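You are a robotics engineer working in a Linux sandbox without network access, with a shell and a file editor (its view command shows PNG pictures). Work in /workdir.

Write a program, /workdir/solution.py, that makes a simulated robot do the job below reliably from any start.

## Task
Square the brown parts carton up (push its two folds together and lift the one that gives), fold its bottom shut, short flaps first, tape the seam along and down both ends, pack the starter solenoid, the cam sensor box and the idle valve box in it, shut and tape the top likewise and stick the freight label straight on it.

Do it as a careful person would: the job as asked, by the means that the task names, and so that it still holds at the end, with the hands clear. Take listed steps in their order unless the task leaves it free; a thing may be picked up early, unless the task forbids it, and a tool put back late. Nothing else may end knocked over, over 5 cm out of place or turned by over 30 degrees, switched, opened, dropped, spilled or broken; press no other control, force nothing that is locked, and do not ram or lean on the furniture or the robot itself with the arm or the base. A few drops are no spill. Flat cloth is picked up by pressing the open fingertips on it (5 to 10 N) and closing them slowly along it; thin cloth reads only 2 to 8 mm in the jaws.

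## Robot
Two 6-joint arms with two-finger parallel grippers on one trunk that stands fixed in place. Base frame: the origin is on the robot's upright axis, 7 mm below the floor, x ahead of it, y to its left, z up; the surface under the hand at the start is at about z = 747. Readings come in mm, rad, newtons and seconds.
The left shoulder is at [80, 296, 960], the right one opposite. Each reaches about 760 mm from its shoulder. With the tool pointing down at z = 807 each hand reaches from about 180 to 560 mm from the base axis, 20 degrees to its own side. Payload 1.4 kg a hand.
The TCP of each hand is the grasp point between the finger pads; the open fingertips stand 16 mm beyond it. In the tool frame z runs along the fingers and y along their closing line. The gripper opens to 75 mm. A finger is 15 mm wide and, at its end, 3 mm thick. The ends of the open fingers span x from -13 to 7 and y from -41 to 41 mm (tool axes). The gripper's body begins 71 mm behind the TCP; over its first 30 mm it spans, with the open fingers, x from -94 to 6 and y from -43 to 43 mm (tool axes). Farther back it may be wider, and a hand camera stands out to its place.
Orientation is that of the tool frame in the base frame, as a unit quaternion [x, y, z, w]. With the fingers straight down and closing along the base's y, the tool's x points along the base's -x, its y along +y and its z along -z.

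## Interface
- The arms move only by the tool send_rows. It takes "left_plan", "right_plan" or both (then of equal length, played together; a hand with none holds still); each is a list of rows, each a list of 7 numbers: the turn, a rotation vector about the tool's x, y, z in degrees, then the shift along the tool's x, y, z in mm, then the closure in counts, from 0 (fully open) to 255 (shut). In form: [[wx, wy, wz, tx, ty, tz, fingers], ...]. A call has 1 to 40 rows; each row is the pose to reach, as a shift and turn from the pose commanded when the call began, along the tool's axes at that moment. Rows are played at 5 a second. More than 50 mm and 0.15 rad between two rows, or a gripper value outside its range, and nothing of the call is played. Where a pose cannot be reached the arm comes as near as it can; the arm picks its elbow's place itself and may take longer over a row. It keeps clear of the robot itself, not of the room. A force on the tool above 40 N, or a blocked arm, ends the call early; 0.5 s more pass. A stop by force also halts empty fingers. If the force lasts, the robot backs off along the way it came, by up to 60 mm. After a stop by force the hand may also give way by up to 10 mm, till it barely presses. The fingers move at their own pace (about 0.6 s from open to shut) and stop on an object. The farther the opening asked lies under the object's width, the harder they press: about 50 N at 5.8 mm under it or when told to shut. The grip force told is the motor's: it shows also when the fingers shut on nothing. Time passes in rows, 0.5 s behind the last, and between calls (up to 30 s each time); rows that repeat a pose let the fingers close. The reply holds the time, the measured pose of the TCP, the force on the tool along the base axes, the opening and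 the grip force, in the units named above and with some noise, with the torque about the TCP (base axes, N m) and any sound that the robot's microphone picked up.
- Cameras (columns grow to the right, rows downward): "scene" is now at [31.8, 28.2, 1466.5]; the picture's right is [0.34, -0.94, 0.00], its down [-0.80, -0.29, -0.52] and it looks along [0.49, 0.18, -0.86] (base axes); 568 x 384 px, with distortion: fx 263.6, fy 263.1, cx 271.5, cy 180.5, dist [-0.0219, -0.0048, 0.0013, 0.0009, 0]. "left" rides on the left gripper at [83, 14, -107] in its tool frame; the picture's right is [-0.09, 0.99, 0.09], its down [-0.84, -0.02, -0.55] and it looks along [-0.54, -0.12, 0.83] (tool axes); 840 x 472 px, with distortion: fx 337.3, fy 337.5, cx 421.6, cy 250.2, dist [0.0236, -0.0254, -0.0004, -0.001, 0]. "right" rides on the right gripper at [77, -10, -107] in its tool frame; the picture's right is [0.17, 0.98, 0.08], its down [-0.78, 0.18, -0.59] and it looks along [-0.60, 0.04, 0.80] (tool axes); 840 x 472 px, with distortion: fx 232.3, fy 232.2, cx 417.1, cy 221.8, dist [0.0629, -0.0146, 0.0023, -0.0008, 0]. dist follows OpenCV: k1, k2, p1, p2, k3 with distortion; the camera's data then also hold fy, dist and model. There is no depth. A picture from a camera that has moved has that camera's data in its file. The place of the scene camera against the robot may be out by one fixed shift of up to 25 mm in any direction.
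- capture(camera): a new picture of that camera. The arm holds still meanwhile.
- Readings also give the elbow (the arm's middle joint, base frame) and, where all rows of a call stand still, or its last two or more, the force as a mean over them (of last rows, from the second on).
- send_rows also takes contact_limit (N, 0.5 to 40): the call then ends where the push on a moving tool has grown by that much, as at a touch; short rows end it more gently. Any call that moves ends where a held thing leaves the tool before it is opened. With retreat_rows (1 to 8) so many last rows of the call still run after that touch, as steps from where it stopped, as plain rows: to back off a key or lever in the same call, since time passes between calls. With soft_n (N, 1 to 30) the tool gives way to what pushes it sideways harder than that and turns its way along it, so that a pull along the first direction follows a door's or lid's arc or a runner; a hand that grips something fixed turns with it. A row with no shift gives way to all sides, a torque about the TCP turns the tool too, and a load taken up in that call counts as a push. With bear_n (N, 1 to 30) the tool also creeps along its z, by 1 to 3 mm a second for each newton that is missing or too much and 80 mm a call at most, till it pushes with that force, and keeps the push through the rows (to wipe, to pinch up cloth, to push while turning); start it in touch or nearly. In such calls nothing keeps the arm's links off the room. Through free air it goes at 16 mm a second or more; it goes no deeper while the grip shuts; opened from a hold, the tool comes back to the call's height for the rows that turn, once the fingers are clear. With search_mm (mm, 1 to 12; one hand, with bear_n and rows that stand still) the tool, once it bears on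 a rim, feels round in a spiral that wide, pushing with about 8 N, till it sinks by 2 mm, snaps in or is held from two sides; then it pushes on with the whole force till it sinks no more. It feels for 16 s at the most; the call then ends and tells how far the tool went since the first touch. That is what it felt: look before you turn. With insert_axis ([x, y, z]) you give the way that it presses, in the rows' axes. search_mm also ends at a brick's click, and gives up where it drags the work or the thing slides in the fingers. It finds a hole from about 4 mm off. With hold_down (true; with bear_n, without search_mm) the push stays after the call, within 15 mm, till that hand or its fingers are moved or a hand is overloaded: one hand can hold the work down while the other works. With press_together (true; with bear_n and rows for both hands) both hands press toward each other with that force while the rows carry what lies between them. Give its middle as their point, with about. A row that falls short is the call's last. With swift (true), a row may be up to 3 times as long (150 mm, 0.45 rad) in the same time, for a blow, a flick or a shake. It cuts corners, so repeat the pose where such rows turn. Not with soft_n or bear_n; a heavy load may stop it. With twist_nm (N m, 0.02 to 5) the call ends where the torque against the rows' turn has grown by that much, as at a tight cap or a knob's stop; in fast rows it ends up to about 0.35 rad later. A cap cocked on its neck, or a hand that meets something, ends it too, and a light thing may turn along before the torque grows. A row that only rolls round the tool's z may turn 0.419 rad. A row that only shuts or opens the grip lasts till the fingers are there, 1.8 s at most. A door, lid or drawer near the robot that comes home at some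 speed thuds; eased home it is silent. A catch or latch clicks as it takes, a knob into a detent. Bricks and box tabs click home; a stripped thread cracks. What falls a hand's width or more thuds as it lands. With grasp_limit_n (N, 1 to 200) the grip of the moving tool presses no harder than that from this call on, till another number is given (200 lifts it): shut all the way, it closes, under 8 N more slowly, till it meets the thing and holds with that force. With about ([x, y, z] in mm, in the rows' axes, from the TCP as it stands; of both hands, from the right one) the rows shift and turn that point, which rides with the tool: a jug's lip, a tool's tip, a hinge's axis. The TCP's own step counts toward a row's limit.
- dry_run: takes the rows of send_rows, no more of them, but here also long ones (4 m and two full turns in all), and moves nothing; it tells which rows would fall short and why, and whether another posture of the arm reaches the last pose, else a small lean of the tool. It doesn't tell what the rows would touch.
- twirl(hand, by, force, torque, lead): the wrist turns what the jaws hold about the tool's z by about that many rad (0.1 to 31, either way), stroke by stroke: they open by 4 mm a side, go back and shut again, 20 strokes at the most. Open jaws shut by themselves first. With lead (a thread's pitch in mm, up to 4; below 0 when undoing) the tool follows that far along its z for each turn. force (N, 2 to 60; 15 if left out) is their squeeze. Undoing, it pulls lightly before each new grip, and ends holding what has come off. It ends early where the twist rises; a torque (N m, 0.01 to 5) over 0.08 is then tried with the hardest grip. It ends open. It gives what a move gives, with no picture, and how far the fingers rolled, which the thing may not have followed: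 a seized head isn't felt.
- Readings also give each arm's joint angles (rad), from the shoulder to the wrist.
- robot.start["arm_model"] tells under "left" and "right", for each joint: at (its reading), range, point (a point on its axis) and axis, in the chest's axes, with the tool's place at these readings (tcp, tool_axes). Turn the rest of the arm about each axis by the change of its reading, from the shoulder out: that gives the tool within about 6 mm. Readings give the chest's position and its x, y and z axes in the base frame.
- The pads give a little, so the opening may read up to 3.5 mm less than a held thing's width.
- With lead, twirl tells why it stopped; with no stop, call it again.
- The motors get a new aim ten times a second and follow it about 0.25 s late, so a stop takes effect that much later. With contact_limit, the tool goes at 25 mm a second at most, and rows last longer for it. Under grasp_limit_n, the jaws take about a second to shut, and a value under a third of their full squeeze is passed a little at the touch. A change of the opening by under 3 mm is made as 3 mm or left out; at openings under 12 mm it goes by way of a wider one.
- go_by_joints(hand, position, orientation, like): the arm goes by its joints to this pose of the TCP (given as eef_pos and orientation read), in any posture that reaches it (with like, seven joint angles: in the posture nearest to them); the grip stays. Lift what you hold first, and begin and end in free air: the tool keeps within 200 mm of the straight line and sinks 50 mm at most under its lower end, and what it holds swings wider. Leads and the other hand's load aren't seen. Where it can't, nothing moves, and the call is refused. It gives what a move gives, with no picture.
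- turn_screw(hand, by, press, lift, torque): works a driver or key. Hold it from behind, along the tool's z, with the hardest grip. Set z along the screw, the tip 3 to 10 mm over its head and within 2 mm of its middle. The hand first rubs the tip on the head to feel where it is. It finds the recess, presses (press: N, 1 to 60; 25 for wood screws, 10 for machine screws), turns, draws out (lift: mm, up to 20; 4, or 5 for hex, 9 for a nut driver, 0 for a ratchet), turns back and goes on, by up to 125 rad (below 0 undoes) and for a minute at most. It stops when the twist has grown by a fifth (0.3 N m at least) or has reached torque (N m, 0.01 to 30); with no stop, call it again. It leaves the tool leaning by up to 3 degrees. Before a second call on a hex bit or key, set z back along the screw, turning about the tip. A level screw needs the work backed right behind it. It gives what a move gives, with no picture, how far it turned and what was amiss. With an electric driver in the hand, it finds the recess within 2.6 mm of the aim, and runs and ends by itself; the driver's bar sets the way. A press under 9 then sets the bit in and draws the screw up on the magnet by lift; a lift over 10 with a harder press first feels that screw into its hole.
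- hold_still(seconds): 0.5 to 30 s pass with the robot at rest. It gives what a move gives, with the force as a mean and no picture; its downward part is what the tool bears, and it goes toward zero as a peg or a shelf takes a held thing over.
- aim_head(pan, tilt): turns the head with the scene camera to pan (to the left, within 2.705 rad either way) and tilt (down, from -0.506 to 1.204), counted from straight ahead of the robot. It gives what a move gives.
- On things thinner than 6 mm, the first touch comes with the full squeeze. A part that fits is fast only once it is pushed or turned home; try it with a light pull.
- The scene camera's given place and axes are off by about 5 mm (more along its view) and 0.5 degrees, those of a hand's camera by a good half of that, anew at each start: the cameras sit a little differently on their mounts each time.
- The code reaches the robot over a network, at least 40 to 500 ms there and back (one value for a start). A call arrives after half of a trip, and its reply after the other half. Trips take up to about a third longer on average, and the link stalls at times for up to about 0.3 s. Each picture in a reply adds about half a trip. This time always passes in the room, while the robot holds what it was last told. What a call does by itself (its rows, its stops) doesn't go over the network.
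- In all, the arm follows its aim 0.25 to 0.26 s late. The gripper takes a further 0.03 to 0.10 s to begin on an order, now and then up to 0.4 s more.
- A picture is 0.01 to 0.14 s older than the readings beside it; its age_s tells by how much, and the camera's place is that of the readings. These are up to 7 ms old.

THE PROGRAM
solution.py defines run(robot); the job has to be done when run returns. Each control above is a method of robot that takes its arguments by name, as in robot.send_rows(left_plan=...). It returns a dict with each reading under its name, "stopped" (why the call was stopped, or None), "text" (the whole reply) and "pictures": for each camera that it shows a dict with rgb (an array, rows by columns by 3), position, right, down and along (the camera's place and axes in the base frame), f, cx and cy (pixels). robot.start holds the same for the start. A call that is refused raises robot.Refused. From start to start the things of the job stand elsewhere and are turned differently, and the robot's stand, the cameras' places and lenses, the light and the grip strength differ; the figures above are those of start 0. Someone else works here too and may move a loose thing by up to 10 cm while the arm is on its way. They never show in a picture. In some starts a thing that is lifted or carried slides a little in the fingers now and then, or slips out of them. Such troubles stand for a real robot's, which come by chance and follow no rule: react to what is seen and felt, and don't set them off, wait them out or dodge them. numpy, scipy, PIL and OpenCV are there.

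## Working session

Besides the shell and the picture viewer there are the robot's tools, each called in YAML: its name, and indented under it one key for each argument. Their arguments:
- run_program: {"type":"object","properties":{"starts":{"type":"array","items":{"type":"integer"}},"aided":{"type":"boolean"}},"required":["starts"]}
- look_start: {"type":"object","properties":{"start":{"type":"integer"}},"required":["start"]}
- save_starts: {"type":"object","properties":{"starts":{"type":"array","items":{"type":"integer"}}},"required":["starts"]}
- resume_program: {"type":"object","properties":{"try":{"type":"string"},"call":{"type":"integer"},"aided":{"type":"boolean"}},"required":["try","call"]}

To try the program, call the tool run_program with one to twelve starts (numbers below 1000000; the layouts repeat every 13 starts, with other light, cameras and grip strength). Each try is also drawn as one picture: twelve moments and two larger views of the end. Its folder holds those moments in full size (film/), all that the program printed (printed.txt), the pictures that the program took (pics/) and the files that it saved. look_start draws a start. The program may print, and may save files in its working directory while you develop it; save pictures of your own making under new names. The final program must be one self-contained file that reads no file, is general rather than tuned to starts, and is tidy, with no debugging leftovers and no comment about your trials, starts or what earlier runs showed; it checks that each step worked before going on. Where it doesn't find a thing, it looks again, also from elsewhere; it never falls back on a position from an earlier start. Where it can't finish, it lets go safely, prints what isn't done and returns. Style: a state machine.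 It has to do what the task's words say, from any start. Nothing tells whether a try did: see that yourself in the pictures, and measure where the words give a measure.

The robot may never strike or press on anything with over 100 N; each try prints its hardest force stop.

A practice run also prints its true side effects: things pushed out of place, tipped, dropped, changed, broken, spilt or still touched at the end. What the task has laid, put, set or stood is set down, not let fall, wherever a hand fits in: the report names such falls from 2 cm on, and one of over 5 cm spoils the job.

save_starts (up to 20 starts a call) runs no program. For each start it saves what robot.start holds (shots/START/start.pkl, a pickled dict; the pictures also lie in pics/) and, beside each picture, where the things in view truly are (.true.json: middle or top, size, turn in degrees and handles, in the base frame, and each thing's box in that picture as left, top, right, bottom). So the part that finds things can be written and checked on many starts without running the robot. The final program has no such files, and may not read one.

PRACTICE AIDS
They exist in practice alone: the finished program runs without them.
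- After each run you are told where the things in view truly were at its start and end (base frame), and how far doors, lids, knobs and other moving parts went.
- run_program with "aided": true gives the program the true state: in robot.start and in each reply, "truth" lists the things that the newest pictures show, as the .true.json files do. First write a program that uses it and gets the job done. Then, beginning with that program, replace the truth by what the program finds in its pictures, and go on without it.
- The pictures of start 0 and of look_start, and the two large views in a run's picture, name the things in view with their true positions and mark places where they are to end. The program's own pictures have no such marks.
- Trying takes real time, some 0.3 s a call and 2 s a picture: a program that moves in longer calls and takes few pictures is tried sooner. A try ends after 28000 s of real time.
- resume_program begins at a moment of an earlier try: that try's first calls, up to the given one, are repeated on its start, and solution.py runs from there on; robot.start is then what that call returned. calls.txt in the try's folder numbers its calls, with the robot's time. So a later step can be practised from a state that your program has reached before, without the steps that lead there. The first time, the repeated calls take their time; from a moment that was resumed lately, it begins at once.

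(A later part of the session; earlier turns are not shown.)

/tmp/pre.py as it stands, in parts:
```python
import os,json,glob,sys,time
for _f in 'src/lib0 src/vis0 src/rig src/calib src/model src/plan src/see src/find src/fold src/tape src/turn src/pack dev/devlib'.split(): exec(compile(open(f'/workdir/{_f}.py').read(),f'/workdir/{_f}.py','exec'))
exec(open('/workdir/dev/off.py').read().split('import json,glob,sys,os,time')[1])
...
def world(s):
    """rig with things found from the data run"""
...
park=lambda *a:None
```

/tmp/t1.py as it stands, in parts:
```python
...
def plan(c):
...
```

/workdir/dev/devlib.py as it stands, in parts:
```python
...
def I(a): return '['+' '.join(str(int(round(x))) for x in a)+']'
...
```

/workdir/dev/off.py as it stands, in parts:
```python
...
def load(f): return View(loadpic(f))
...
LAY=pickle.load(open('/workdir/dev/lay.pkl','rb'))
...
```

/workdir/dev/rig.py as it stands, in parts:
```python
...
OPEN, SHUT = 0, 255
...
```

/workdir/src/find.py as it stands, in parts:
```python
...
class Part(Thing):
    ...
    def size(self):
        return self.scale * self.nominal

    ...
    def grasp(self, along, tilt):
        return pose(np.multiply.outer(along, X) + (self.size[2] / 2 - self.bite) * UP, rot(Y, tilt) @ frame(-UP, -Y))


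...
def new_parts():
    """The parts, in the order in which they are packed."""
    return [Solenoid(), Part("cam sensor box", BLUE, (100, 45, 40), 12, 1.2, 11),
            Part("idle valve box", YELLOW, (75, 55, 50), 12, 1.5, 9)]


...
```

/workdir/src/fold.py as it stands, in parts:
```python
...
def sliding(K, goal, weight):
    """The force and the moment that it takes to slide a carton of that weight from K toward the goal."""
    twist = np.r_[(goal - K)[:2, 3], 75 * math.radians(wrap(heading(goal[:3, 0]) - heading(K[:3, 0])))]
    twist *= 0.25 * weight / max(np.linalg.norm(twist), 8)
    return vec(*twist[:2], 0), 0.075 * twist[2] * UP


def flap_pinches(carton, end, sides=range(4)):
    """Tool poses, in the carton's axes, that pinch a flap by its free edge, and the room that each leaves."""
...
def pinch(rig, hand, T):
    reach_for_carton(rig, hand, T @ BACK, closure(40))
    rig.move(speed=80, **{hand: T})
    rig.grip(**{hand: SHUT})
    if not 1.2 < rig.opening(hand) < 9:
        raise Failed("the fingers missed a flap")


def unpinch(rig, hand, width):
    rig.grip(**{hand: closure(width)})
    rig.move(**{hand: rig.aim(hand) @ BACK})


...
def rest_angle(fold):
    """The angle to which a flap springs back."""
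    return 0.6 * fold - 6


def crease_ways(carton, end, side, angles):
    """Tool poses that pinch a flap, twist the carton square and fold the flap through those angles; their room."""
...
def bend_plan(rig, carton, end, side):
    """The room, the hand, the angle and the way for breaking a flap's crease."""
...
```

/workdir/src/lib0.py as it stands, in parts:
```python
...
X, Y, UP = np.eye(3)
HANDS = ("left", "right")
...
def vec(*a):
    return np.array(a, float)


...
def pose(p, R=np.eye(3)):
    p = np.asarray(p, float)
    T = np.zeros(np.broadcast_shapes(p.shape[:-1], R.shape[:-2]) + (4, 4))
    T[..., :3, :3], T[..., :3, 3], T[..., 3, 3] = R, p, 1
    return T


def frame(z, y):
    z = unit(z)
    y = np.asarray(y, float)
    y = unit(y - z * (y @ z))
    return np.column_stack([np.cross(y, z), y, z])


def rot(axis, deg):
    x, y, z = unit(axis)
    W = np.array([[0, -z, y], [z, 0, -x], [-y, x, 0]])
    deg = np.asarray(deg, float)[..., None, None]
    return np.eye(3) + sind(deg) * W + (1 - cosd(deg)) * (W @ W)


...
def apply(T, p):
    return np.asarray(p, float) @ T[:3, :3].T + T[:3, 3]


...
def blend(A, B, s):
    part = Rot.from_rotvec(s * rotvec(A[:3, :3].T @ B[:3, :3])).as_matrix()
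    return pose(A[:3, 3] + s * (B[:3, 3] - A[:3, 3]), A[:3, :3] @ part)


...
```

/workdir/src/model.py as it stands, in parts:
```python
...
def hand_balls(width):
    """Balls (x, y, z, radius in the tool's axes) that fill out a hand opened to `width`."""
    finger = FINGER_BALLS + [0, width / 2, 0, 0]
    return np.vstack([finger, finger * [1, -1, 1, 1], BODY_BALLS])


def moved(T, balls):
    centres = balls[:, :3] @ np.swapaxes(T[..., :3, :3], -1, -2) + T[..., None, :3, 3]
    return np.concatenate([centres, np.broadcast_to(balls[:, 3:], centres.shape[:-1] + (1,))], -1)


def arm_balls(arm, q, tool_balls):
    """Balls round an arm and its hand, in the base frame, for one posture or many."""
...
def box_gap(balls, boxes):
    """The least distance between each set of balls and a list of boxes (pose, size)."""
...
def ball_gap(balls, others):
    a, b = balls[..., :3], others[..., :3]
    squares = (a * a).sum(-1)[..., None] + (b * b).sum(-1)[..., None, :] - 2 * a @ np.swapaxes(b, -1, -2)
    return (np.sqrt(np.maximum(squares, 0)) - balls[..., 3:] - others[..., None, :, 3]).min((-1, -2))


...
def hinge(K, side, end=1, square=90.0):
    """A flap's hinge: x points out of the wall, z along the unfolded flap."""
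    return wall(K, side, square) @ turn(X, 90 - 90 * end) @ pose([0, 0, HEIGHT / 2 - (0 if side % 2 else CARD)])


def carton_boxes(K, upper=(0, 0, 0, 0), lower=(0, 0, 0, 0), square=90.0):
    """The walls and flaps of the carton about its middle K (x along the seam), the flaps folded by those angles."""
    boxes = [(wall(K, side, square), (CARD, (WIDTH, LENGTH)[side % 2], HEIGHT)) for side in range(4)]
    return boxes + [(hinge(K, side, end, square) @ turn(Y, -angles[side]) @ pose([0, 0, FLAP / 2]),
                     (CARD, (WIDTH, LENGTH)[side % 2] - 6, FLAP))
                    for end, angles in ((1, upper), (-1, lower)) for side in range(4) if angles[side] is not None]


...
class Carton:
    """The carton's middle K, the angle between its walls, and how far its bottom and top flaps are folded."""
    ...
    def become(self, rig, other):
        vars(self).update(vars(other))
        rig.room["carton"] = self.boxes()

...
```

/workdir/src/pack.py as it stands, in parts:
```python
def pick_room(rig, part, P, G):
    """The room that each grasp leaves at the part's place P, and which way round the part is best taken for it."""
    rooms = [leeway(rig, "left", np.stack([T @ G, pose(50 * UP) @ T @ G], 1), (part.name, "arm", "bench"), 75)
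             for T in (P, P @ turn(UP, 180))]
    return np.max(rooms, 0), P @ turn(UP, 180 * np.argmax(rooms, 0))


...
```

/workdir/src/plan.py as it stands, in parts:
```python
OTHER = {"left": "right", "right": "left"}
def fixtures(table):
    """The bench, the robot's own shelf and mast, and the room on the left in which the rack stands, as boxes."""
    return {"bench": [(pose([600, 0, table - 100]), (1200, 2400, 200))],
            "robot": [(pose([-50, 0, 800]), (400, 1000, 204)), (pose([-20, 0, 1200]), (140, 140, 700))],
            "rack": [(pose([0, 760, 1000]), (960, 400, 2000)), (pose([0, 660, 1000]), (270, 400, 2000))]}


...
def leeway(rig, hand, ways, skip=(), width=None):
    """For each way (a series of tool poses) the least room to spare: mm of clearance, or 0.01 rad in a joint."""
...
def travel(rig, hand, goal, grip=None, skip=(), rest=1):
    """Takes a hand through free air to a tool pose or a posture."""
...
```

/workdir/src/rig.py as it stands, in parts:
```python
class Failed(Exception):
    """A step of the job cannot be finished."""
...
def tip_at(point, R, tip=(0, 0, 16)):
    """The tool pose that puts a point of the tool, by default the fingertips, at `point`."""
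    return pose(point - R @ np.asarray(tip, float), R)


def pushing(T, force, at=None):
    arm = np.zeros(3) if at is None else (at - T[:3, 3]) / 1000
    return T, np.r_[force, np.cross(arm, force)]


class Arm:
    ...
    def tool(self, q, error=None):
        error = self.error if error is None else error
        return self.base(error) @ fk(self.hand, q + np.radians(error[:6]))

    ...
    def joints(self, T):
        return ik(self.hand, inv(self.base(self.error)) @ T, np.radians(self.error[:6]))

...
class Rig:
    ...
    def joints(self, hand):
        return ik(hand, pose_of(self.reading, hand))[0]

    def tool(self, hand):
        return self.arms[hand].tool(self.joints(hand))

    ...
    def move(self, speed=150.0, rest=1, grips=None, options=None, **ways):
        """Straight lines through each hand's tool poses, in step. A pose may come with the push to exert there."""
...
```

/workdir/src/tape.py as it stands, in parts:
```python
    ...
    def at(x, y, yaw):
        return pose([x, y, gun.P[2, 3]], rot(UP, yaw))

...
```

```bash
cd /workdir && cat > src/top.py <<'E'
RIDGE = vec(-53, 0, -27)


def tow(rig, carton, goal, weight=10.0):
    """Slides the open carton by an unfolded long flap, as far toward the goal as one grip allows."""
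    G, room = flap_pinches(carton, TOP, [side for side in LONG_SIDES if carton.top[side] < 15])
    best = (0,)
    for share in (1, 0.7, 0.45, 0.25):
        Ks = np.array([blend(carton.K, goal, s) for s in np.linspace(0, share, 5)])
        ways = np.concatenate([(Ks[0] @ G @ BACK)[:, None], Ks[None] @ G[:, None], (Ks[-1] @ G @ BACK)[:, None]], 1)
        for hand in HANDS:
            spare = np.minimum(np.minimum(leeway(rig, hand, ways, ("carton", "arm"), 40), 3 * room), 25)
            spare *= share * (1 - np.abs(G[:, 0, 3]) / 250)
            best = max(best, (spare.max(), hand, G[np.argmax(spare)], Ks), key=lambda b: b[0])
    if not best[0]:
        raise Failed("no long flap of the carton is within reach")
    _, hand, G, Ks = best
    pinch(rig, hand, carton.K @ G)
    force, moment = sliding(carton.K, Ks[-1], weight)
    keys = [pushing(K @ G, force, K[:3, 3]) for K in Ks]
    rig.move(speed=80, rest=2, **{hand: [(T, load + np.r_[0, 0, 0, moment]) for T, load in keys]})
    rig.move(speed=80, **{hand: rig.tool(hand)})
    carton.become(rig, carton.at(Ks[-1]))
    unpinch(rig, hand, 40)


def latch_plan(rig, carton, side, holder):
    """How one hand lays its fingers' ridge on both short top flaps while the other folds a long flap over them."""
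    H, folder = hinge(carton.K, side, TOP), OTHER[holder]
    holds = np.array([H @ tip_at(vec(-82 - across, 0, -12), rot(UP, way + yaw) @ rot(X, lean) @ rot(Y, 47) @ frame(-UP, Y), RIDGE)
                      for way in (90, -90) for yaw in range(-24, 25, 12) for lean in range(-30, 31, 10) for across in (10, 22, 34)])
    holds = np.stack([pose(lift * UP) @ holds for lift in (90, 45, 0)], 1)
    flaps = carton_boxes(carton.K, (None,) * 4, [None if s in SHORT_SIDES else 35 * (s == side) for s in range(4)])
    held = np.minimum(leeway(rig, holder, holds, ("carton", "arm"), 0), 3 * box_gap(moved(holds, hand_balls(0)), flaps).min(1) + 6)
    ways, own = crease_ways(Carton(carton.K, 90, carton.bottom, (100, 0, 100, 0)), TOP, side, (0, 18, 35, 50, 64))
    folded = np.minimum(leeway(rig, folder, ways, ("carton", "arm"), 14), 3 * own)
    a, b = np.argsort(-held)[:15], np.argsort(-folded)[:40]
    holding = arm_balls(rig.arms[holder], rig.arms[holder].joints(holds[a])[0], hand_balls(0)).reshape(len(a), 1, -1, 4)
    folding = arm_balls(rig.arms[folder], rig.arms[folder].joints(ways[b, 3])[0], hand_balls(3))
    room = np.minimum(np.minimum(held[a, None], folded[b]), ball_gap(holding, folding[None]) - 15)
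    i, j = np.unravel_index(room.argmax(), room.shape)
    return room.max(), side, holder, holds[a[i]], ways[b[j]]


def best_latch(rig, carton):
    return max((latch_plan(rig, carton, side, holder) for side in LONG_SIDES if carton.top[side] < 15 for holder in HANDS),
               key=lambda plan: plan[0])


def latch(rig, carton):
    """Catches both short top flaps under a long one."""
    room, side, holder, holds, way = best_latch(rig, carton)
    if room <= 0:
        raise Failed("the hands have no room to hold the top flaps")
    folder = OTHER[holder]
    pinch(rig, folder, way[0])
    travel(rig, holder, holds[0], SHUT, rest=0)
    rig.move(speed=70, rest=2, **{holder: [holds[1], pushing(holds[2], -4 * UP, apply(holds[2], RIDGE))]})
    keys = [pushing(T, -press * UP, carton.K[:3, 3]) for T, press in zip(way[1:], (0, 1, 2, 3, 3))]
    rig.move(speed=80, rest=2, **{folder: keys[:3]})
    carton.top[::2] = 86
    rig.move(speed=90, **{holder: list(holds[::-1])})
    park(rig, holder)
    rig.move(speed=80, rest=2, **{folder: keys[3:]})
    rig.move(speed=120, **{folder: [way[4], way[3]]})
    carton.become(rig, carton.folded(TOP, side, rest_angle(64)))
    unpinch(rig, folder, 20)
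E
sed -i 's#src/pack dev/devlib#src/pack src/top dev/devlib#' dev/pre.py; cp dev/pre.py /tmp/pre.py
cat > /tmp/c.py <<'E'
exec(open('/workdir/dev/pre.py').read())
rig,c=world(11); rig.room=fixtures(rig.table)
for a in rig.arms.values(): a.error=0*a.error
def up(x,y,yaw): return pose([x,y,rig.table+52.5],rot(UP,yaw)@rot(X,180))
for yaw in (0,-40,-60,-75,-90,75,60,30):
  t0=time.time(); o=[]
  for x,y in [(400,-70),(440,-90),(490,-100),(440,-30),(480,-30),(440,-150)]:
    c=Carton(up(x,y,yaw),90,(90,)*4)
    o.append(I([bend_plan(rig,c,TOP,0)[0],bend_plan(rig,c,TOP,2)[0],best_latch(rig,c)[0]]))
  print(yaw,*o,round(time.time()-t0,1))
E
python3 /tmp/c.py; cat runs/068*/log.txt runs/069*/log.txt  | cut -c1-200 | tail -50
```

```text
0 [22 29 -10] [13 28 -19] [-13 12 -21] [15 28 -9] [-10 15 -15] [12 12 -17] 5.5
-40 [41 39 -6] [41 35 1] [28 35 -2] [40 39 -4] [28 35 2] [41 35 6] 4.4
-60 [46 43 -5] [41 41 8] [41 39 21] [41 39 3] [41 38 16] [41 42 16] 4.3
-75 [41 39 19] [41 39 25] [41 39 21] [30 38 25] [28 35 20] [46 42 25] 4.4
-90 [28 39 13] [28 38 21] [28 35 21] [22 26 15] [22 18 20] [40 39 25] 4.4
75 [35 22 13] [33 19 10] [18 22 5] [30 22 12] [18 22 11] [39 23 11] 4.5
60 [35 28 2] [32 22 8] [18 28 -2] [38 28 5] [35 23 14] [34 28 5] 4.9
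30 [35 41 -18] [18 28 -29] [19 22 -24] [34 28 -8] [18 23 -20] [37 22 -29] 4.5
tow left 25 [0 -82 -116]
306 towed l[550 -36 908] d[7 2 5] r[1 -2 0] F[-6 4 -1] o2.6 W=89.9 fb=90 lb=90 rb=90 ft=2 |[538 -37 785] y-41 t90
seen [499 -100 787] -39 moved [9 0 0] 90 [90 90 90 90] [0 0 0 0] 0.77  |[538 -37 785] y-41 t90
bend right 0 54 28 [ 0.3  0.4 -0.9]
314 pinched r[582 -183 905] d[1 -1 3] r[0 0 0] F[0 -1 0] o2.6 W=89.9 bb=90 fb=90 rb=90 |[538 -37 785] y-41 t90
316 bent r[537 -149 875] d[-1 -1 2] r[0 0 -1] F[0 2 4] o2.6 W=89.8 bb=90 fb=90 lb=90 rb=90 rt=54 |[532 -37 785] y-39 t90
seen [495 -103 787] -37 moved [-4 -2 0] 88 [90 90 90 90] [26 0 0 0] 0.77  |[532 -37 785] y-39 t90
push_down right 12 [ 0.3  0.4 -0.9]
325 push r[549 -152 835] d[7 -5 8] r[-1 -2 -1] F[1 -1 5] W=89.8 bb=90 fb=90 rb=90 rt=114 |[532 -37 785] y-39 t90
seen [494 -102 787] -36 moved [-1 0 0] 88 [90 90 90 90] [62 0 0 0] 0.74  |[532 -37 785] y-39 t90
bend right 2 54 24 [ 0.3  0.4 -0.9]
332 pinched r[387 -52 903] d[0 1 1] r[0 0 -1] F[0 0 1] o2.6 W=89.8 bb=90 fb=90 rb=90 rt=64 |[533 -33 785] y-37 t90
334 bent r[432 -86 875] d[0 0 2] r[0 0 0] F[-3 -1 3] o2.6 W=89.8 bb=90 fb=90 rb=90 lt=53 rt=64 |[534 -32 785] y-36 t90
seen [499 -100 787] -34 moved [5 3 0] 88 [90 90 90 90] [62 0 26 0] 0.8  |[534 -32 785] y-36 t90
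push_down left 26 [ 0.5 -0.1 -0.9]
343 push l[441 -70 830] d[3 -7 4] r[-1 -1 0] F[1 -1 3] W=89.8 bb=90 fb=90 rb=90 lt=114 rt=64 |[534 -32 785] y-36 t90
seen [498 -100 787] -34 moved [-1 0 0] 88 [90 90 90 90] [62 0 62 0] 0.8  |[534 -32 785] y-36 t90
checkpoint topshort 347
latch [ 6.  17.2 26.8] 25.0 [-0.  -0.7 -0.7]
351 held l[554 -110 842] d[1 0 1] r[0 -1 0] F[-1 1 4] r[485 -226 912] d[0 0 2] r[0 0 0] F[0 0 0] W=89.8 bb=90 rb=90 lt=77 rt=104 |[534 -32 785] y-36 t90
353 half l[556 -105 839] d[3 5 -1] r[1 0 1] F[-1 2 3] r[509 -187 873] d[-10 -13 -24] r[-4 4 -2] F[-4 -5 2] W=89.8 bb=90 rb=90 bt=7 lt=80 rt=106 |[536 -11 785] y-28 t90
355 left l[552 -110 933] d[-1 0 4] r[0 -1 0] F[-1 0 0] r[511 -183 874] d[-9 -9 -23] r[-4 3 -1] F[-1 -2 1] W=89.8 bb=90 rb=90 bt=3 lt=68 rt=64 |[536  -5 785] y-26 t90
358 full l[162 610 1003] d[2 1 -1] r[0 -1 0] F[0 0 0] r[524 -167 846] d[-6 -10 -7] r[-2 2 -1] F[-3 -3 6] W=89.8 bb=90 rb=90 lt=68 rt=64 |[532  15 785] y-18 t90
seen [524 -85 787] -42 moved [27 15 0] 88 [90 90 90 90] [86 48 86 17] 0.37  |[532  15 785] y-18 t90
bend right 3 70 20 [ 0.6 -0.3 -0.7]
364 pinched r[488 27 906] d[-4 0 4] r[-4 2 3] F[1 2 5] o3.8 W=89.7 bb=90 rb=90 ft=6 lt=68 rt=64 |[529  -3 788] y-39 t91
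366 bent r[467 16 903] d[3 22 42] r[-2 -4 3] F[0 6 17] o30.2 W=89.7 bb=90 rb=90 ft=7 lt=68 rt=65 |[515  -3 785] y-31 t90
seen [495 -109 787] -8 moved [-30 -24 0] 88 [90 90 90 90] [86 53 86 31] 0.24  |[530 -96 785] y-44 t90
checkpoint toplong 372
tow left 25 [3 82 -116]
352 towed l[332 -102 902] d[-26 -9 -1] r[0 5 -2] F[-2 -3 2] o2.6 W=89.8 bb=90 bt=5 lt=68 rt=64
seen [427 -102 787] -104 moved [-13 -12 0] 88 [90 90 90 90] [62 0 62 0] 0.95  |[ 494 -120  785] y-103 t90
checkpoint prelatch 357
latch 10.610752476661105 1 left
363 held l[440 -162 847] d[0 0 2] r[0 0 0] F[0 0 4] r[324 -176 904] d[0 1 -1] r[0 0 0] F[1 -1 0] o2.6 W=89.8 bb=90 fb=90 lt=113 rt=96 |[ 490 -123  785] y-104 t90
365 half l[440 -162 847] d[0 0 2] r[0 0 0] F[-1 0 4] r[359 -185 894] d[-3 1 0] r[-1 -1 0] F[-3 -1 2] o2.6 W=89.8 bb=90 bt=33 lt=113 rt=96 |[ 490 -123  785] y-104 t90
368 left l[159 610 1006] d[-1 0 2] r[0 0 0] F[0 0 0] r[359 -185 893] d[-3 1 0] r[-1 -1 0] F[-1 -1 2] o2.6 W=89.8 bb=90 fb=90 bt=33 lt=85 rt=85 |[ 490 -123  785] y-104 t90
370 full l[159 610 1005] d[-1 0 2] r[0 0 0] F[0 0 0] r[382 -190 868] d[-2 1 1] r[0 -1 1] F[-1 -1 4] o2.6 W=89.9 bb=90 bt=62 lt=88 rt=88 |[ 490 -123  785] y-104 t90
seen [425 -103 787] -106 moved [-2 -1 0] 88 [90 90 90 90] [86 34 86 0] 0.99  |[ 491 -124  785] y-105 t90
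checkpoint latched 375
tow:raise Failed("no long flap of the carton is within reach") < main:tow(rig,c,upright(rig,500,-100,-40)); relook(rig,c,tints,top=(0,5,0,5) Failed('no long flap of the carton is within reach')
```

```bash
cd /workdir && grep -l "ck('short'\|ck('stand'\|checkpoint('stand'\|checkpoint('short'\|ck('taped'\|ck('long'" dev/e*.py; for n in 22 23 24 25 31 32 33; do echo "## $n"; cat dev/e$n.py | cut -c1-260; done; cat runs/029*/log.txt runs/034*/log.txt | cut -c1-190; python3 - <<'E'
import json,glob,numpy as np
o=[]
for s in range(34):
    f=glob.glob(f'/workdir/shots/{s}/pics/*scene.true.json')
    if not f: continue
    t=json.load(open(f[0])); t=t if isinstance(t,list) else t.get('things',t); T={x['name']:x for x in t}
    c=T.get('brown parts carton'); o.append((s,c and c['yaw']))
print(o)
E
```

```text
dev/e12.py
dev/e13.py
dev/e14.py
dev/e14b.py
dev/e15.py
dev/e16.py
dev/e17.py
dev/e28.py
dev/e30.py
dev/e31.py
dev/e32.py
## 22
def main(robot):
    rig,c,tints,m,G,S,key,hold,rep,go,save=taping(robot)
    go((100,13,45,0,-3),(105,16,45,0,0),(135,14,50,0,0))
    go((132,-15,55,0,0),(122,-20,55,0,0))
    go((112,-55,55,0,0))
    go((116,-55,35,0,0))
    go((120,-52,22,0,0))
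    go((122,-50,10,0,0))
    go((122,-58,10,0,-6))
    go((122,-58,10,-3,-10)); snap(rig,'wall')
    go((122,-58,10,0,0),(160,-45,20,0,0))
    go((200,20,20,0,0),(150,120,20,0,0)); snap(rig,'wall'); save('cut')
## 23
def main(robot):
    rig,c,tints,m,G,S,key,hold,rep,go,save=taping(robot)
    def go(*K):
        rig.move(speed=60,rest=2,right=[key(*k) for k in K]); A=inv(S)@rig.tool('right')@inv(G)
        log(K[-1],I(apply(A,ROLLER)),round(rig.force('right')[2]+4.4,1)); return rig.reading['text']
    go((90,13,45,0,-3),(90,16,45,0,0))
    for z in range(50,165,14):
        if 'snap' in go((90,z,60)): break
    go((-60,40,30)); go((-60,12,30))
    for f in (0.5,1,1.5,2,2.5,3,4,5):
        if 'rip' in go((-60,12,30,0,-f)): break
    go((-60,12,30,0,-6),(40,12,30,0,-6))
    for l in (10,0,-10,-20,-30,-38):
        if 'snap' in go((40,12,l,0,-5)): break
    else:
        for z,l in ((20,-38),(35,-45),(50,-55)):
            if 'snap' in go((40,z,l,0,0)): break
    go((40,100,0)); snap(rig,'top')
## 24
def squeeze_test(rig,c,tints,F,share=0.6):
    S=seam(rig,c,1); C=pose(c.K[:3,3],S[:3,:3]); K0=c.K; E=vec(0,-84,-HEIGHT/2-FLAP)
    ths=np.linspace(0,90,7)
    def M(th): return pose(th/90*vec(-190,-20,0))@C@turn(UP,-15*th/90)@pose(E)@turn(X,th)@pose(-E)
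    Ms=[M(t) for t in ths]; ways={}
    for h in HANDS:
        p=vec(SIDE[h]*117,50,-25); out=vec(SIDE[h]*14,0,0)
        fr=[Ms[0]@pose(p+out)]+[m@pose(p)@turn(X,-(1-share)*t) for m,t in zip(Ms,ths)]; fr+=[fr[-1]@pose(out)]
        ways[h]=fingertip_way(rig,h,fr,[c.boxes(m@inv(C)@K0) for m in Ms[:1]+Ms+Ms[-1:]],-SIDE[h]*X,72)
    def key(h,k,F): return pushing(ways[h][k+1],-F*SIDE[h]*Ms[k][:3,0],apply(ways[h][k+1],TIP))
    def rep(k):
        rig.look(); t=rig.robot.truth; log(ths[k],*[I(apply(inv(Ms[k])@rig.tool(h),TIP)) for h in HANDS],*[I(rig.force(h)@C[:3,:3]) for h in HANDS],angles(rig.robot).split('|')[-1],I(apply(Ms[k],[0,-82,0])))
    for h in HANDS: travel(rig,h,ways[h][0],SHUT)
    def go(ks,F): rig.move(speed=80,rest=2,**{h:[key(h,k,F) for k in ks] for h in HANDS}); rep(ks[-1])
    go([0],0); go([0],F); go([1],F); snap(rig,'a'); go([2,3],F); snap(rig,'b'); go([4,5],F); go([6],F); snap(rig,'c')
    rig.move(speed=80,**{h:list(ways[h][-2:]) for h in HANDS}); rep(6); snap(rig,'d')
def main(robot):
    rig,c,tints,m,G,S,key,hold,rep,go,save=taping(robot)
    go((90,13,45,0,-3),(90,16,45,0,0),(90,125,55)); park(rig,'left')
    travel(rig,'right',pose(50*UP)@m['B']@G); drop_gun(rig,m['B'],G); park(rig)
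    c.bottom[:]=90; relook(rig,c,tints); save('taped')
    squeeze_test(rig,c,tints,10)
## 25
def main(robot):
    rig,c,tints,m=back(robot); c.square=90.
    turn_over(rig,c,[upright(rig,355,-112,0)]); relook(rig,c,tints); ck('up',rig,c,tints,**{k:m[k] for k in 'ABG'})
## 31
def main(robot):
    rig,c,tints,m=back(robot); S,G,B2,A=m['S'],m['G'],m['B'],m['A']; rig.robot.n=205
    setarm(rig,'right',gun_keys(S,G,[(-165,-55,15,0,0)])[0]); setarm(rig,'left',flap_hold(S,45,0,16),closure(50))
    G0=G; G=pose(7*X)@G
    def rep(tag):
        A=inv(S)@rig.tool('right')@inv(G)
        log(rig.robot.n,tag,I(apply(A,ROLLER)),'lean',round(math.degrees(math.atan2(-A[0,0],-A[2,0]))),'F',I(rig.force('right')@S[:3,:3]+4.4*UP))
    def go(*ks,**k): rig.move(speed=60,rest=2,right=gun_keys(S,G,ks),**k); rep(ks[-1])
    go((-165,-45,12,0,0),(-129,-45,12,0,0),(-129,-45,12,1.5,0))
    for f in (2.5,3.5,6): go((-129,-45,12,f,0))
    for z in (-20,-8,0,6,12): go((-129,z,12,6,0))
    go((-135,15,15,0,0),(-135,32,22,0,0),(-107,32,33,0,0))
    for f in (0,1.5,3,5,9): go((-107,17-.7*f,35,0,-f))
    go((-75,11,35,1,-9))
    k=gun_keys(S,G,ALONG_SEAM[:1])
    rig.move(speed=80,right=k,left=[flap_hold(S,100,3,10),flap_hold(S,130,12,0),flap_hold(S,155,70,0)]); park(rig,'left')
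    go(*ALONG_SEAM[1:])
    T,sp=steadying(rig,S,G)
    travel(rig,'left',pose(35*UP)@T,SHUT); rig.move(speed=80,left=[T,pushing(T,-14*UP+2*S[:3,0],apply(T,TIP))])
    ck('steady',rig,c,tints,A=A,B=B2,G=G,S=S,T=T)
    go((109,11,50,0,-7)); go((109,15,50,0,-2)); go((109,26,52,0,0),(138,24,56,0,0),(135,-5,56,0,0))
    for f in (2,4,6): go((131,-5,56,-f,0))
    go((131,-58,56,-6,0)); go(*LAST_END[7:])
    rig.move(left=[T,pose(35*UP)@T]); park(rig,'left')
    travel(rig,'right',pose(50*UP)@B2@G0); drop_gun(rig,B2,G0)
    travel(rig,'right',viewpose(rig,'right',apply(S,[-115,0,-20]),300,S[:3,:3]@vec(.6,-.4,-.7)),OPEN,rest=3); snap(rig,'w','right')
    park(rig); relook(rig,c,tints)
    ck('taped',rig,c,tints,A=A,B=B2,G=G,S=S)
## 32
def main(robot):
    rig,c,tints,m=back(robot); S,G,B2,A=m['S'],m['G'],m['B'],m['A']; rig.robot.n=205
    G0=G; st=Stroke(rig,S,G); st.hold=flap_hold(S,45,0)
    setarm(rig,'right',st.key(-165,-55,15)); setarm(rig,'left',st.press(st.hold,16),closure(50))
    if hasattr(robot,'T'): robot.T={h:a.command for h,a in rig.arms.items()}
    st.G=G=pose(7*X)@G
    st.up_the_far_end(); st.along_the_seam(); st.down_the_near_end(); log('broken',st.broken)
    travel(rig,'right',pose(50*UP)@B2@G0); drop_gun(rig,B2,G0)
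    travel(rig,'right',viewpose(rig,'right',apply(S,[-135,0,-20]),300,S[:3,:3]@vec(.6,-.4,-.7)),OPEN,rest=3); snap(rig,'w','right')
    park(rig); relook(rig,c,tints)
    ck('taped',rig,c,tints,A=A,B=B2,G=G,S=S)
## 33
def main(robot):
    rig,c,tints,m=back(robot); c.square=90.
    drag(rig,c,pose([390,-160,c.K[2,3]],rot(UP,180))); relook(rig,c,tints); ck('dragged',rig,c,tints,**{k:m[k] for k in 'ABG'})
    turn_over(rig,c,[upright(rig,355,-112,0)]); relook(rig,c,tints); ck('up',rig,c,tints,**{k:m[k] for k in 'ABG'})
seen [394 -131 818] -95 moved [0 -1 0] 85 [0 0 0 0] [0 0 0 0] 0.98  |[ 381 -123  734] y-96 t0
nudge -1 30 -85 24
way left 30 [ 0.2 -0.  -1. ] [-1.  -0.2 -0.2]
seen [421 -132 818] -108 moved [4 3 0] 85 [0 0 0 0] [0 0 0 0] 0.93  |[ 410 -121  734] y-109 t0
nudge 32 31 -55 12
checkpoint slid 70
carry right 32 90 [-116 -15 113] [-0.1 -0.9 -0.5]
73 pinched r[350 14 804] d[0 1 1] r[0 0 0] F[0 0 0] o2.6 W=84.1  |[ 409 -125  734] y-108 t0
75 up r[349 13 843] d[-1 0 -4] r[0 0 0] F[0 0 -1] o2.6 W=94.2  |[ 408 -126  754] y-108 t9
77 up r[451 -227 1016] d[-4 -1 -7] r[-1 2 0] F[0 0 -1] o2.6 W=74.0 lb=-6 |[ 475 -124  883] y101 t86
79 down r[456 -227 981] d[0 -1 3] r[-1 0 0] F[0 0 2] o2.6 W=72.8  |[ 484 -117  864] y101 t90
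seen [430 -113 865] 97 moved [-10 -3 0] 77 [0 0 0 0] [0 0 0 0] 0.81  |[ 484 -117  864] y101 t90
checkpoint stand 83
tuck right 0 17 [ 0.4  0.1 -0.9]
105 push r[367 6 956] d[-3 15 5] r[3 0 1] F[0 4 7] W=85.8 rb=46 ft=2 |[ 492 -100  864] y104 t90
107 push r[371 -3 932] d[-1 12 10] r[3 -1 1] F[-1 1 7] W=87.6 rb=92 ft=2 |[492 -99 864] y103 t90
109 push r[367 -4 892] d[-2 -1 -2] r[0 1 0] F[1 0 3] W=86.8 rb=131 |[488 -93 864] y101 t90
112 shut r[372 -27 890] d[-3 3 -3] r[0 0 0] F[0 2 2] o54.8 W=87.6 rb=129
114 shut r[371 -24 889] d[-1 -2 0] r[0 0 0] F[0 -1 3] o38.0 W=87.6 rb=140
116 shut r[371 -18 888] d[-1 -3 7] r[0 0 0] F[-1 -1 6] o24.4 W=83.3 rb=159 ft=2
118 off r[371 -15 989] d[0 0 -2] r[-1 0 0] F[0 0 0] o50.2 W=87.5 rb=106 |[ 479 -109  864] y92 t90
seen [412 -110 865] 92 moved [-14 2 0] 88 [88 0 0 0] [0 0 0 0] 0.86  |[ 479 -109  864] y92 t90
bend right 2 54 25 [ 0.5 -0.  -0.9]
123 pinched r[397 -223 979] d[-1 1 0] r[0 0 0] F[0 0 0] o2.6 W=87.5 rb=103 |[ 480 -105  864] y92 t90
125 bent r[395 -171 953] d[-1 0 1] r[0 0 0] F[-1 -1 3] o2.6 W=87.6 lb=53 rb=88 |[ 477 -103  864] y94 t90
seen [408 -104 865] 94 moved [-4 6 0] 88 [88 0 26 0] [0 0 0 0] 0.84  |[ 475 -100  864] y94 t90
tuck right 2 23 [ 0.3  0.  -1. ]
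134 push r[379 -226 953] d[-2 -8 2] r[-1 0 0] F[1 -2 6] W=87.6 lb=58 rb=88 |[476 -98 864] y94 t90
136 push r[378 -219 923] d[-2 -8 0] r[-2 0 0] F[1 -2 6] W=87.6 lb=103 rb=88 |[476 -98 864] y94 t90
138 push r[378 -220 894] d[-3 2 -1] r[0 1 0] F[1 1 3] W=87.6 lb=133 rb=88 |[475 -99 864] y94 t90
141 shut r[376 -198 891] d[-3 -3 -2] r[-1 1 0] F[0 -1 2] o55.1 W=87.6 lb=127 rb=88 |[473 -98 864] y96 t90
143 shut r[377 -201 888] d[-2 3 -2] r[0 1 0] F[0 0 2] o36.2 W=87.6 lb=142 rb=88 |[475 -91 864] y95 t90
145 shut r[379 -206 884] d[-1 5 3] r[1 0 0] F[0 1 6] o24.1 W=87.7 lb=155 rb=88 |[473 -87 865] y96 t90
147 off r[379 -210 989] d[-1 1 -3] r[0 1 0] F[0 0 -1] o50.2 W=87.6 lb=91 rb=88 |[ 469 -101  864] y100 t90
seen [402 -112 865] 100 moved [-6 -9 0] 87 [88 0 88 0] [0 0 0 0] 0.81  |[ 469 -101  864] y100 t90
checkpoint short 149
[(0, None), (1, None), (2, -109.0), (3, -85.0), (4, -73.0), (5, None), (6, None), (7, -112.0), (8, -96.0), (9, -95.0), (10, -108.0), (11, -90.0), (12, -92.0), (13, -106.0), (14, -121.0), (15, -109.0), (16, -85.0), (18, -95.0), (19, None), (20, -112.0), (21, -96.0), (22, None), (23, -108.0), (24, -90.0), (25, -92.0), (26, None), (27, None), (28, -109.0), (29, -85.0), (30, -73.0), (31, -95.0), (32, -112.0), (33, -112.0)]
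```

```bash
cd /workdir && for n in 13 14 14b 15 16 17 26 27 28 29 30; do echo "## $n"; cat dev/e$n.py | cut -c1-240 | head -14; done; cat runs/05[0-2]*/log.txt | cut -c1-190 | head -50
```

```text
## 13
def main(robot):
    rig,c,tints,m=back(robot)
    relook(rig,c,tints,square=8)
    wedge(rig,c,1); relook(rig,c,tints,square=8); ck('wedge',rig,c,tints)
    side={h:max((0,2),key=lambda s:SIDE[h]*wall(c.K,s)[1,0]) for h in HANDS}
    sq=lambda a:np.interp(a,(5,35),(c.square,90))
    def F(h,a): return hinge(c.K,side[h],1,sq(a))@turn(Y,-a)@pose([4,0,np.interp(a,(0,90,140),(62,60,58))])
    def fr(h,a): return pose(F(h,a)[:3,3],rot(F(h,90)[:3,1],-0.3*max(a,0)))
    A=[-20,0,30,60,90,115,140]; G={}
    for h in HANDS:
        n=wall(c.K,side[h])[:3,0]
        w=fingertip_way(rig,h,[fr(h,a) for a in A],[carton_boxes(c.K,(max(a,0),0,max(a,0),0),square=sq(a)) for a in A],-n-0.8*UP,40,keep=(c.K[:3,3],n))
        G[h]=inv(fr(h,A[0]))@w[0]
    def at(h,a,f=0): return pushing(fr(h,a)@G[h],-f*F(h,min(a,110))[:3,0],F(h,a)[:3,3])
## 14
def main(robot):
    rig,c,tints,m=back(robot)
    u=c.K[:3,0]*np.sign(c.K[1,0])
    far=max((1,3),key=lambda s:wall(c.K,s)[0,0]); side=dict(left=far,right=4-far)
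    def F(h,a): return hinge(c.K,side[h],1,c.square)@turn(Y,-a)@pose([4,0,np.interp(a,(0,90),(62,55))])
    def fr(h,a): return pose(F(h,a)[:3,3],rot(F(h,90)[:3,1],-0.25*max(a,0)))
    A=[-20,0,30,60,92]; G={}
    for h in HANDS:
        n=wall(c.K,side[h])[:3,0]
        w=fingertip_way(rig,h,[fr(h,a) for a in A],[carton_boxes(c.K,(90,max(a,0),90,max(a,0))) for a in A],-0.6*n-UP-0.7*SIDE[h]*u,40,keep=(c.K[:3,3],unit(SIDE[h]*u+0.5*n)))
        G[h]=inv(fr(h,A[0]))@w[0]
    def at(h,a,f=0): return pushing(fr(h,a)@G[h],-f*F(h,a)[:3,0],F(h,a)[:3,3])
    def rep(tag):
        rig.look('left')
## 14b
def main2(rig,c,tints):
    u=c.K[:3,0]*np.sign(c.K[1,0])
    far=max((1,3),key=lambda s:wall(c.K,s)[0,0]); side=dict(left=far,right=4-far)
    def F(h,a): return hinge(c.K,side[h],1,c.square)@turn(Y,-a)@pose([4,0,np.interp(a,(0,90),(62,55))])
    def fr(h,a): return pose(F(h,a)[:3,3],rot(F(h,90)[:3,1],-0.25*max(a,0)))
    A=[-20,0,30,60,92]; G={}
    for h in HANDS:
        n=wall(c.K,side[h])[:3,0]
        w=fingertip_way(rig,h,[fr(h,a) for a in A],[carton_boxes(c.K,(90,max(a,0),90,max(a,0))) for a in A],-0.6*n-UP-0.7*SIDE[h]*u,40,keep=(c.K[:3,3],unit(SIDE[h]*u+0.5*n)))
        G[h]=inv(fr(h,A[0]))@w[0]
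    def at(h,a,f=0): return pushing(fr(h,a)@G[h],-f*F(h,a)[:3,0],F(h,a)[:3,3])
    def rep(tag):
        rig.look('left')
        P=[apply(inv(hinge(c.K,side[h]))@rig.tool(h),TIP) for h in HANDS]
## 15
def main(robot):
    rig,c,tints,m=back(robot)
    side={h:max((0,2),key=lambda s:SIDE[h]*wall(c.K,s)[1,0]) for h in HANDS}
    def F(h,a): return hinge(c.K,side[h],1,c.square)@turn(Y,-a)@pose([4,0,np.interp(a,(0,90,160),(64,58,58))])
    def fr(h,a): return pose(F(h,a)[:3,3],rot(F(h,90)[:3,1],np.interp(a,(0,90,160),(35,22,0))))
    A=[-20,0,30,60,90,115,140,160]; G={}
    for h in HANDS:
        n=wall(c.K,side[h])[:3,0]
        w=fingertip_way(rig,h,[fr(h,a) for a in A],[carton_boxes(c.K,(max(a,0),0,max(a,0),0)) for a in A],-UP,40,keep=(c.K[:3,3],n))
        G[h]=inv(fr(h,A[0]))@w[0]
    def at(h,a,f=0): return pushing(fr(h,a)@G[h],-f*F(h,a)[:3,0],F(h,a)[:3,3])
    def rep(tag):
        rig.look('left')
        P=[apply(inv(hinge(c.K,side[h]))@rig.tool(h),TIP) for h in HANDS]
## 16
def main(robot):
    rig,c,tints,m=back(robot)
    tuck(rig,c,1,0); relook(rig,c,tints,square=3)
    bend(rig,c,1,[2]); relook(rig,c,tints,square=3)
    tuck(rig,c,1,2); relook(rig,c,tints,square=3); ck('short',rig,c,tints)
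## 17
def main(robot):
    rig,c,tints,m=back(robot)
    h=carry(rig,c,[pose([470,-130,c.K[2,3]],rot(UP,100))],1,lift=25); park(rig); relook(rig,c,tints)
    for s in (3,1):
        bend(rig,c,1,[s],(70,62,54)); relook(rig,c,tints,bottom=(0,5,0,5))
    ck('long',rig,c,tints)
    A=true_gun(rig); del rig.room['red tape gun']; rig.room['gun']=gun_boxes(A)
    B=A@pose([-20,0,0])@turn(UP,62)@pose([20,0,0])
    move_gun(rig,A,B); park(rig); B2=true_gun(rig); log(B[:3,3],heading(B[:3,0]),B2[:3,3],heading(B2[:3,0])); snap(rig,'gun')
    ck('turned',rig,c,tints,B=B)
## 26
def main(robot):
    rig,c,tints,m=back(robot); c.square=90.
    S=seam(rig,c,1); C=pose(c.K[:3,3],S[:3,:3]); W={}
    for h in HANDS:
        p=vec(SIDE[h]*117,0,-20); fr=[C@pose(p+SIDE[h]*14*X),C@pose(p),C@pose(p+30*UP)]
        W[h]=fingertip_way(rig,h,fr,[c.boxes()]*3,-SIDE[h]*X,60)
    def rep(tag):
        rig.look(); t=rig.robot.truth
        log(tag,*[I(apply(inv(C)@rig.tool(h),TIP)) for h in HANDS],*[rig.force(h)@C[:3,:3] for h in HANDS],[t[k]['centre'][2] for k in ('carton','back wall','left bottom flap','right bottom flap')])
    for h in HANDS: travel(rig,h,W[h][0],SHUT)
    def go(k,F,sp=40): rig.move(speed=sp,rest=3,**{h:pushing(W[h][k],-F*SIDE[h]*C[:3,0],apply(W[h][k],TIP)) for h in HANDS})
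    go(1,0)
    for F in (10,18,26):
        go(1,F,80); rep(F); go(2,F); rep('up'); rig.robot.hold_still(seconds=4); rep('wait'); go(1,F); rep('down')
## 27
def main(robot):
    rig,c,tints,m=back(robot); c.square=90.
    S=seam(rig,c,1)
    W=fingertip_way(rig,'right',[S@pose([-40,0,20]),S@pose([-40,0,0])],[c.boxes()]*2,-UP,40)
    travel(rig,'right',W[0],SHUT); rig.move(speed=60,right=[W[1],pushing(W[1],-18*UP,apply(W[1],TIP))])
    P=apply(S,[117,0,-60]); N=-S[:3,0]
    for slant in (12,25,38):
        out=[]
        for az in (0,45,90,135,180,-135,-90,-45):
            n=vec(sind(slant)*cosd(az),sind(slant)*sind(az),cosd(slant))
            R=rot(N,np.arange(0,360,10))@frame(N,UP)@frame(n,[.3,1,0]).T
            ways=np.stack([tip_at(P-14*N,R,TIP),tip_at(P,R,TIP)],1); sp=leeway(rig,'left',ways,('carton',),0.)
            if sp.max()<2: out.append(f'{az}:-'); continue
            w=ways[np.argmax(sp)]; travel(rig,'left',w[0],SHUT,rest=0); s=f'{az}:'
## 28
def main(robot):
    rig,c,tints,m=back(robot); del rig.room['leaflet']
    h=carry(rig,c,[pose([495,-110,c.K[2,3]],rot(UP,145))],1,lift=25); park(rig); relook(rig,c,tints)
    for s in (3,1):
        bend(rig,c,1,[s],(78,70,62)); relook(rig,c,tints,bottom=(0,5,0,5))
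    A=true_gun(rig); del rig.room['red tape gun']; rig.room['gun']=gun_boxes(A)
    B=pose(A[:3,3]+[-30,-20,0],rot(UP,48))
    move_gun(rig,A,B); park(rig); B2=true_gun(rig)
    if heading(B2[:3,0])<0: B2=B
    G,_=gun_way(rig,[B2],1,(8,)); lift_gun(rig,B2,G); rig.move(right=pose(80*UP)@B2@G,rest=3); snap(rig,'held','right')
    S=seam(rig,c,1)
    travel(rig,'right',gun_keys(S,G,FIRST_END)[0][0])
    travel(rig,'left',flap_hold(S,45,85,0)[0],OPEN,rest=0)
    for z,w,f in ((45,75,2),(25,64,8),(0,50,16)):
## 29
def main(robot):
    rig,c,tints,m=back(robot); A=true_gun(rig); log(A); rig.room['carton']=c.boxes(pose([451,-156,865],rot(UP,133)))
    for k,(p,d,dist) in enumerate((([110,-30,0],(0,0,-1),230),([20,-10,0],(0,0,-1),230),([100,-30,0],A[:3,:3]@vec(0,.6,-.8),240))):
        try: travel(rig,'right',viewpose(rig,'right',apply(A,p),dist,d),OPEN,rest=3); snap(rig,'g','right')
        except Exception as e: log(k,repr(e))
## 30
def main(robot):
    rig,c,tints,m=back(robot); S,G,B2,A=m['S'],m['G'],m['B'],m['A']
    setarm(rig,'right',gun_keys(S,G,[(-165,-55,15,0,0)])[0]); setarm(rig,'left',flap_hold(S,45,0,16),closure(50))
    G0=G; G=pose(7*X)@G
    def rep(tag):
        snap(rig,'t'); A=inv(S)@rig.tool('right')@inv(G)
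        log(rig.robot.n,tag,I(apply(A,ROLLER)),'lean',round(math.degrees(math.atan2(-A[0,0],-A[2,0]))),'F',I(rig.force('right')@S[:3,:3]+4.4*UP),'L',I(apply(inv(S)@rig.tool('left'),TIP)),angles(rig.robot))
    rig.move(speed=60,right=gun_keys(S,G,FIRST_END)); rep('first')
    k=gun_keys(S,G,ALONG_SEAM[:1])
    rig.move(speed=80,right=k,left=[flap_hold(S,100,3,10),flap_hold(S,130,12,0),flap_hold(S,155,70,0)]); park(rig,'left'); rep('left')
    rig.move(speed=60,right=gun_keys(S,G,ALONG_SEAM[1:]))
    T,sp=steadying(rig,S,G); log('steady',sp,I(apply(inv(S)@T,TIP)),T[:3,2])
    travel(rig,'left',pose(35*UP)@T,SHUT); rig.move(speed=80,left=[T,pushing(T,-12*UP,apply(T,TIP))]); rep('steady')
    ck('steady',rig,c,tints,A=A,B=B2,G=G,S=S,T=T)
[[   0.6   -0.8    0.   531. ]
 [   0.8    0.6    0.  -428. ]
 [   0.     0.     1.   763.4]
 [   0.     0.     0.     1. ]]
NOTE 217 ['heard: rip, snap, rip, rip']
218 first [-72 -2 10] lean 34 F [0 0 12] L [42 -1 4] W=89.9 bb=90 fb=90 rb=90 |[529 -43 864] y146 t90
NOTE 219 ['heard: rip']
221 left [-43 -2 11] lean 35 F [-1 0 10] L [678 -421 73] W=89.9 bb=90 fb=90 rb=90 |[529 -43 864] y146 t90
NOTE 222 ['heard: rip, rip, rip']
steady 22.228380700941216 [10 -30 0] [ 0.  -0.9 -0.5]
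225 steady [95 -3 11] lean 44 F [0 0 10] L [10 -27 7] W=89.9 bb=90 fb=90 rb=90 |[529 -44 864] y146 t90
checkpoint steady 225
NOTE 226 ['heard: rip']
227 (129, 8, 58, 0, -1) [133 1 2] lean 57 F [0 0 1] L [11 -27 7] W=89.9 bb=90 fb=90 rb=90 |[529 -44 864] y146 t90
229 (129, -15, 58, -4, -1) [122 -5 8] lean 59 F [4 1 4] L [11 -26 7] W=89.9 bb=90 fb=90 rb=90 |[529 -44 864] y146 t90
231 (129, -55, 58, -4, -1) [122 -25 9] lean 62 F [5 0 8] L [11 -26 7] W=89.9 bb=90 fb=90 rb=90 |[529 -44 864] y146 t90
233 (129, -55, 28, -1, 0) [123 -42 9] lean 32 F [3 0 5] L [11 -27 7] W=89.9 bb=90 fb=90 rb=90 |[529 -44 864] y146 t90
NOTE 234 ['heard: snap']
235 (180, 70, 45, 0, 0) [182 -2 73] lean 45 F [-1 1 -1] L [10 -26 7] W=89.9 bb=90 fb=90 rb=90 |[529 -44 864] y146 t90
seen [497 -112 865] 147 moved [-2 -1 0] 88 [90 90 90 90] [0 0 0 0] 0.69  |[529 -44 864] y146 t90
checkpoint taped 243
NOTE 206 ['heard: rip']
206 (-129, -45, 12, 4, 0) [-127 -1 -45] lean 12 F [-5 0 0]
207 (-129, -30, 12, 3, 0) [-128 0 -34] lean 12 F [-3 0 0]
208 (-129, -15, 12, 3, 0) [-128 0 -21] lean 11 F [-2 0 -1]
209 (-129, -5, 12, 2.5, 0) [-128 0 -11] lean 12 F [-2 0 -1]
210 (-127, 6, 12, 2, -1) [-128 2 -6] lean 11 F [-2 0 -1]
211 (-122, 12, 12, 1.5, -2) [-128 5 -4] lean 11 F [-3 -1 0]
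212 (-115, 13, 15, 1, -4) [-128 12 -8] lean 15 F [-4 -1 0]
NOTE 213 ['heard: rip']
213 (-100, 13, 22, 1, -6) [-117 25 -23] lean 21 F [-6 0 0]
214 (-75, 13, 35, 1, -10) [-90 37 -27] lean 32 F [-7 -1 4]
NOTE 215 ['heard: snap']
217 (90, 13, 45, 1, -9) [77 51 -37] lean 42 F [-9 -1 5]
checkpoint steady 219
220 (106, 13, 52, 1, -6) [79 39 -6] lean 51 F [-8 1 5]
221 (116, 13, 56, 0.5, -2) [84 25 23] lean 57 F [-6 2 4]
222 (131, 8, 58, 0, -1) [91 19 41] lean 61 F [-8 2 5]
223 (131, -22, 58, 0, -1) [87 10 40] lean 61 F [-9 3 9]
224 (129, -24, 58, -3, -1) [78 18 35] lean 63 F [-5 1 7]
225 (129, -40, 58, -4, -1) [68 28 26] lean 64 F [-7 3 9]
226 (129, -65, 58, -4, -1) [65 18 22] lean 63 F [-7 1 12]
227 (129, -65, 45, -2, 0) [73 9 -12] lean 52 F [-4 2 4]
228 (129, -65, 35, -2, 0) [87 -1 -31] lean 41 F [-2 2 2]
229 (135, -65, 25, 0, 0) [105 -6 -41] lean 28 F [-2 2 2]
230 (160, -55, 30, 0, 0) [110 -2 -19] lean 35 F [-7 1 4]
231 (180, 70, 45, 0, 0) [166 1 83] lean 47 F [-2 1 1]
seen [494 -123 865] 155 moved [-6 -12 0] 88 [90 90 90 90] [0 0 0 0] 0.26 
checkpoint taped 241
```

```bash
cd /workdir && cat > /tmp/c.py <<'E'
exec(open('/workdir/dev/pre.py').read())
rig,c=world(11); rig.room=fixtures(rig.table)
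for a in rig.arms.values(): a.error=0*a.error
seen={}
for s in range(34):
    for f in glob.glob(f'/workdir/shots/{s}/pics/*.true.json'):
        t=json.load(open(f)); t=t if isinstance(t,list) else t.get('things',t)
        for x in t: seen[s,x['name']]=x
for L in range(13):
    for k,x in LAY[L].items(): seen.setdefault((L,k),x)
for L in range(13):
  o=[]
  for s in range(L,34,13):
    for p,tl in zip(new_parts(),((10,25),(10,25),(-22,-8))):
        if (s,p.name) not in seen: continue
        t=seen[s,p.name]; P=pose([t['centre'][0]+7,t['centre'][1],rig.table+p.size[2]/2],rot(UP,t['yaw']))
        a=pick_room(rig,p,P,p.grasp(np.zeros(4),np.linspace(*tl,4)))[0].max(); b=pick_room(rig,p,P,p.grasp(np.zeros(11),np.linspace(-50,50,11)))[0].max()
        o.append(f"{p.name[0]}{I([*t['centre'][:2],t['yaw']])}:{a:.0f}/{b:.0f}")
  print(L,*o)
E
python3 /tmp/c.py
```

```text
0 s[343 258 -37]:82/82 c[445 380 40]:90/90 i[448 285 -88]:64/63 s[343 258 -37]:82/82 c[445 380 40]:90/90 i[448 286 -88]:64/63 s[343 258 -37]:82/82 c[445 380 40]:90/90 i[448 286 -88]:64/63
1 s[403 139 -6]:106/106 c[401 310 66]:92/92 i[541 74 10]:-38/99 s[403 139 -6]:106/106 c[401 310 66]:92/92 i[541 74 10]:-38/99 s[403 139 -6]:106/106 c[401 310 66]:92/92 i[541 74 10]:-38/99
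2 s[512 120 -110]:28/28 c[597 25 97]:-53/2 i[606 248 -39]:-41/98 s[512 120 -110]:28/28 c[597 25 97]:-53/2 i[606 248 -39]:-41/98 s[512 120 -110]:28/28 c[597 25 97]:-53/2 i[606 248 -39]:-41/98
3 s[269 169 -92]:63/63 c[403 209 -46]:99/97 i[433 325 -55]:50/87 s[269 169 -92]:63/63 c[403 209 -46]:99/97 i[433 325 -55]:50/87 s[269 169 -92]:63/63 c[403 209 -46]:99/97 i[433 325 -55]:50/87
4 s[523 266 67]:64/72 c[398 67 -36]:110/107 i[515 100 -178]:-52/110 s[523 266 67]:64/72 c[398 67 -36]:110/107 i[515 100 -178]:-52/110
5 s[384 223 78]:55/75 c[529 245 124]:80/97 i[516 104 44]:27/69 s[384 223 78]:55/75 c[529 245 124]:80/97 i[516 104 44]:27/69 s[384 223 78]:55/75 c[529 245 124]:80/97 i[516 104 44]:27/69
6 s[554 126 176]:51/103 c[575 363 -165]:57/105 i[439 149 -160]:31/111 s[554 126 176]:51/103 c[575 363 -165]:57/105 i[439 149 -160]:31/111 s[554 126 176]:51/103 c[575 363 -165]:57/105 i[439 149 -160]:31/111
7 s[422 299 122]:100/94 c[339 111 102]:98/91 i[445 78 -4]:-0/116 s[422 299 122]:100/94 c[339 111 102]:98/91 i[445 78 -4]:-0/116 s[422 299 122]:100/94 c[339 111 102]:98/91 i[445 78 -4]:-0/116
8 s[320 281 68]:70/79 c[309 148 46]:68/82 i[412 137 110]:41/103 s[320 281 68]:70/79 c[309 148 46]:68/82 i[412 137 110]:41/103
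9 s[358 230 -124]:88/88 c[284 118 133]:45/58 i[368 32 108]:28/106 s[358 230 -124]:88/88 c[284 119 133]:45/58 i[368 33 108]:28/105
10 s[401 238 -20]:100/92 c[281 241 118]:57/75 i[336 362 -166]:59/75 s[401 238 -20]:100/92 c[281 241 118]:57/75 i[336 362 -166]:59/75
11 s[385 127 -130]:75/75 c[608 79 121]:-26/55 i[451 251 -146]:36/104 s[385 127 -130]:75/75 c[608 79 121]:-26/55 i[451 251 -146]:36/104
12 s[389 261 132]:95/91 c[354 73 -13]:84/84 i[506 108 21]:-18/102 s[389 261 132]:95/91 c[354 73 -13]:84/84 i[506 108 21]:-18/102
```

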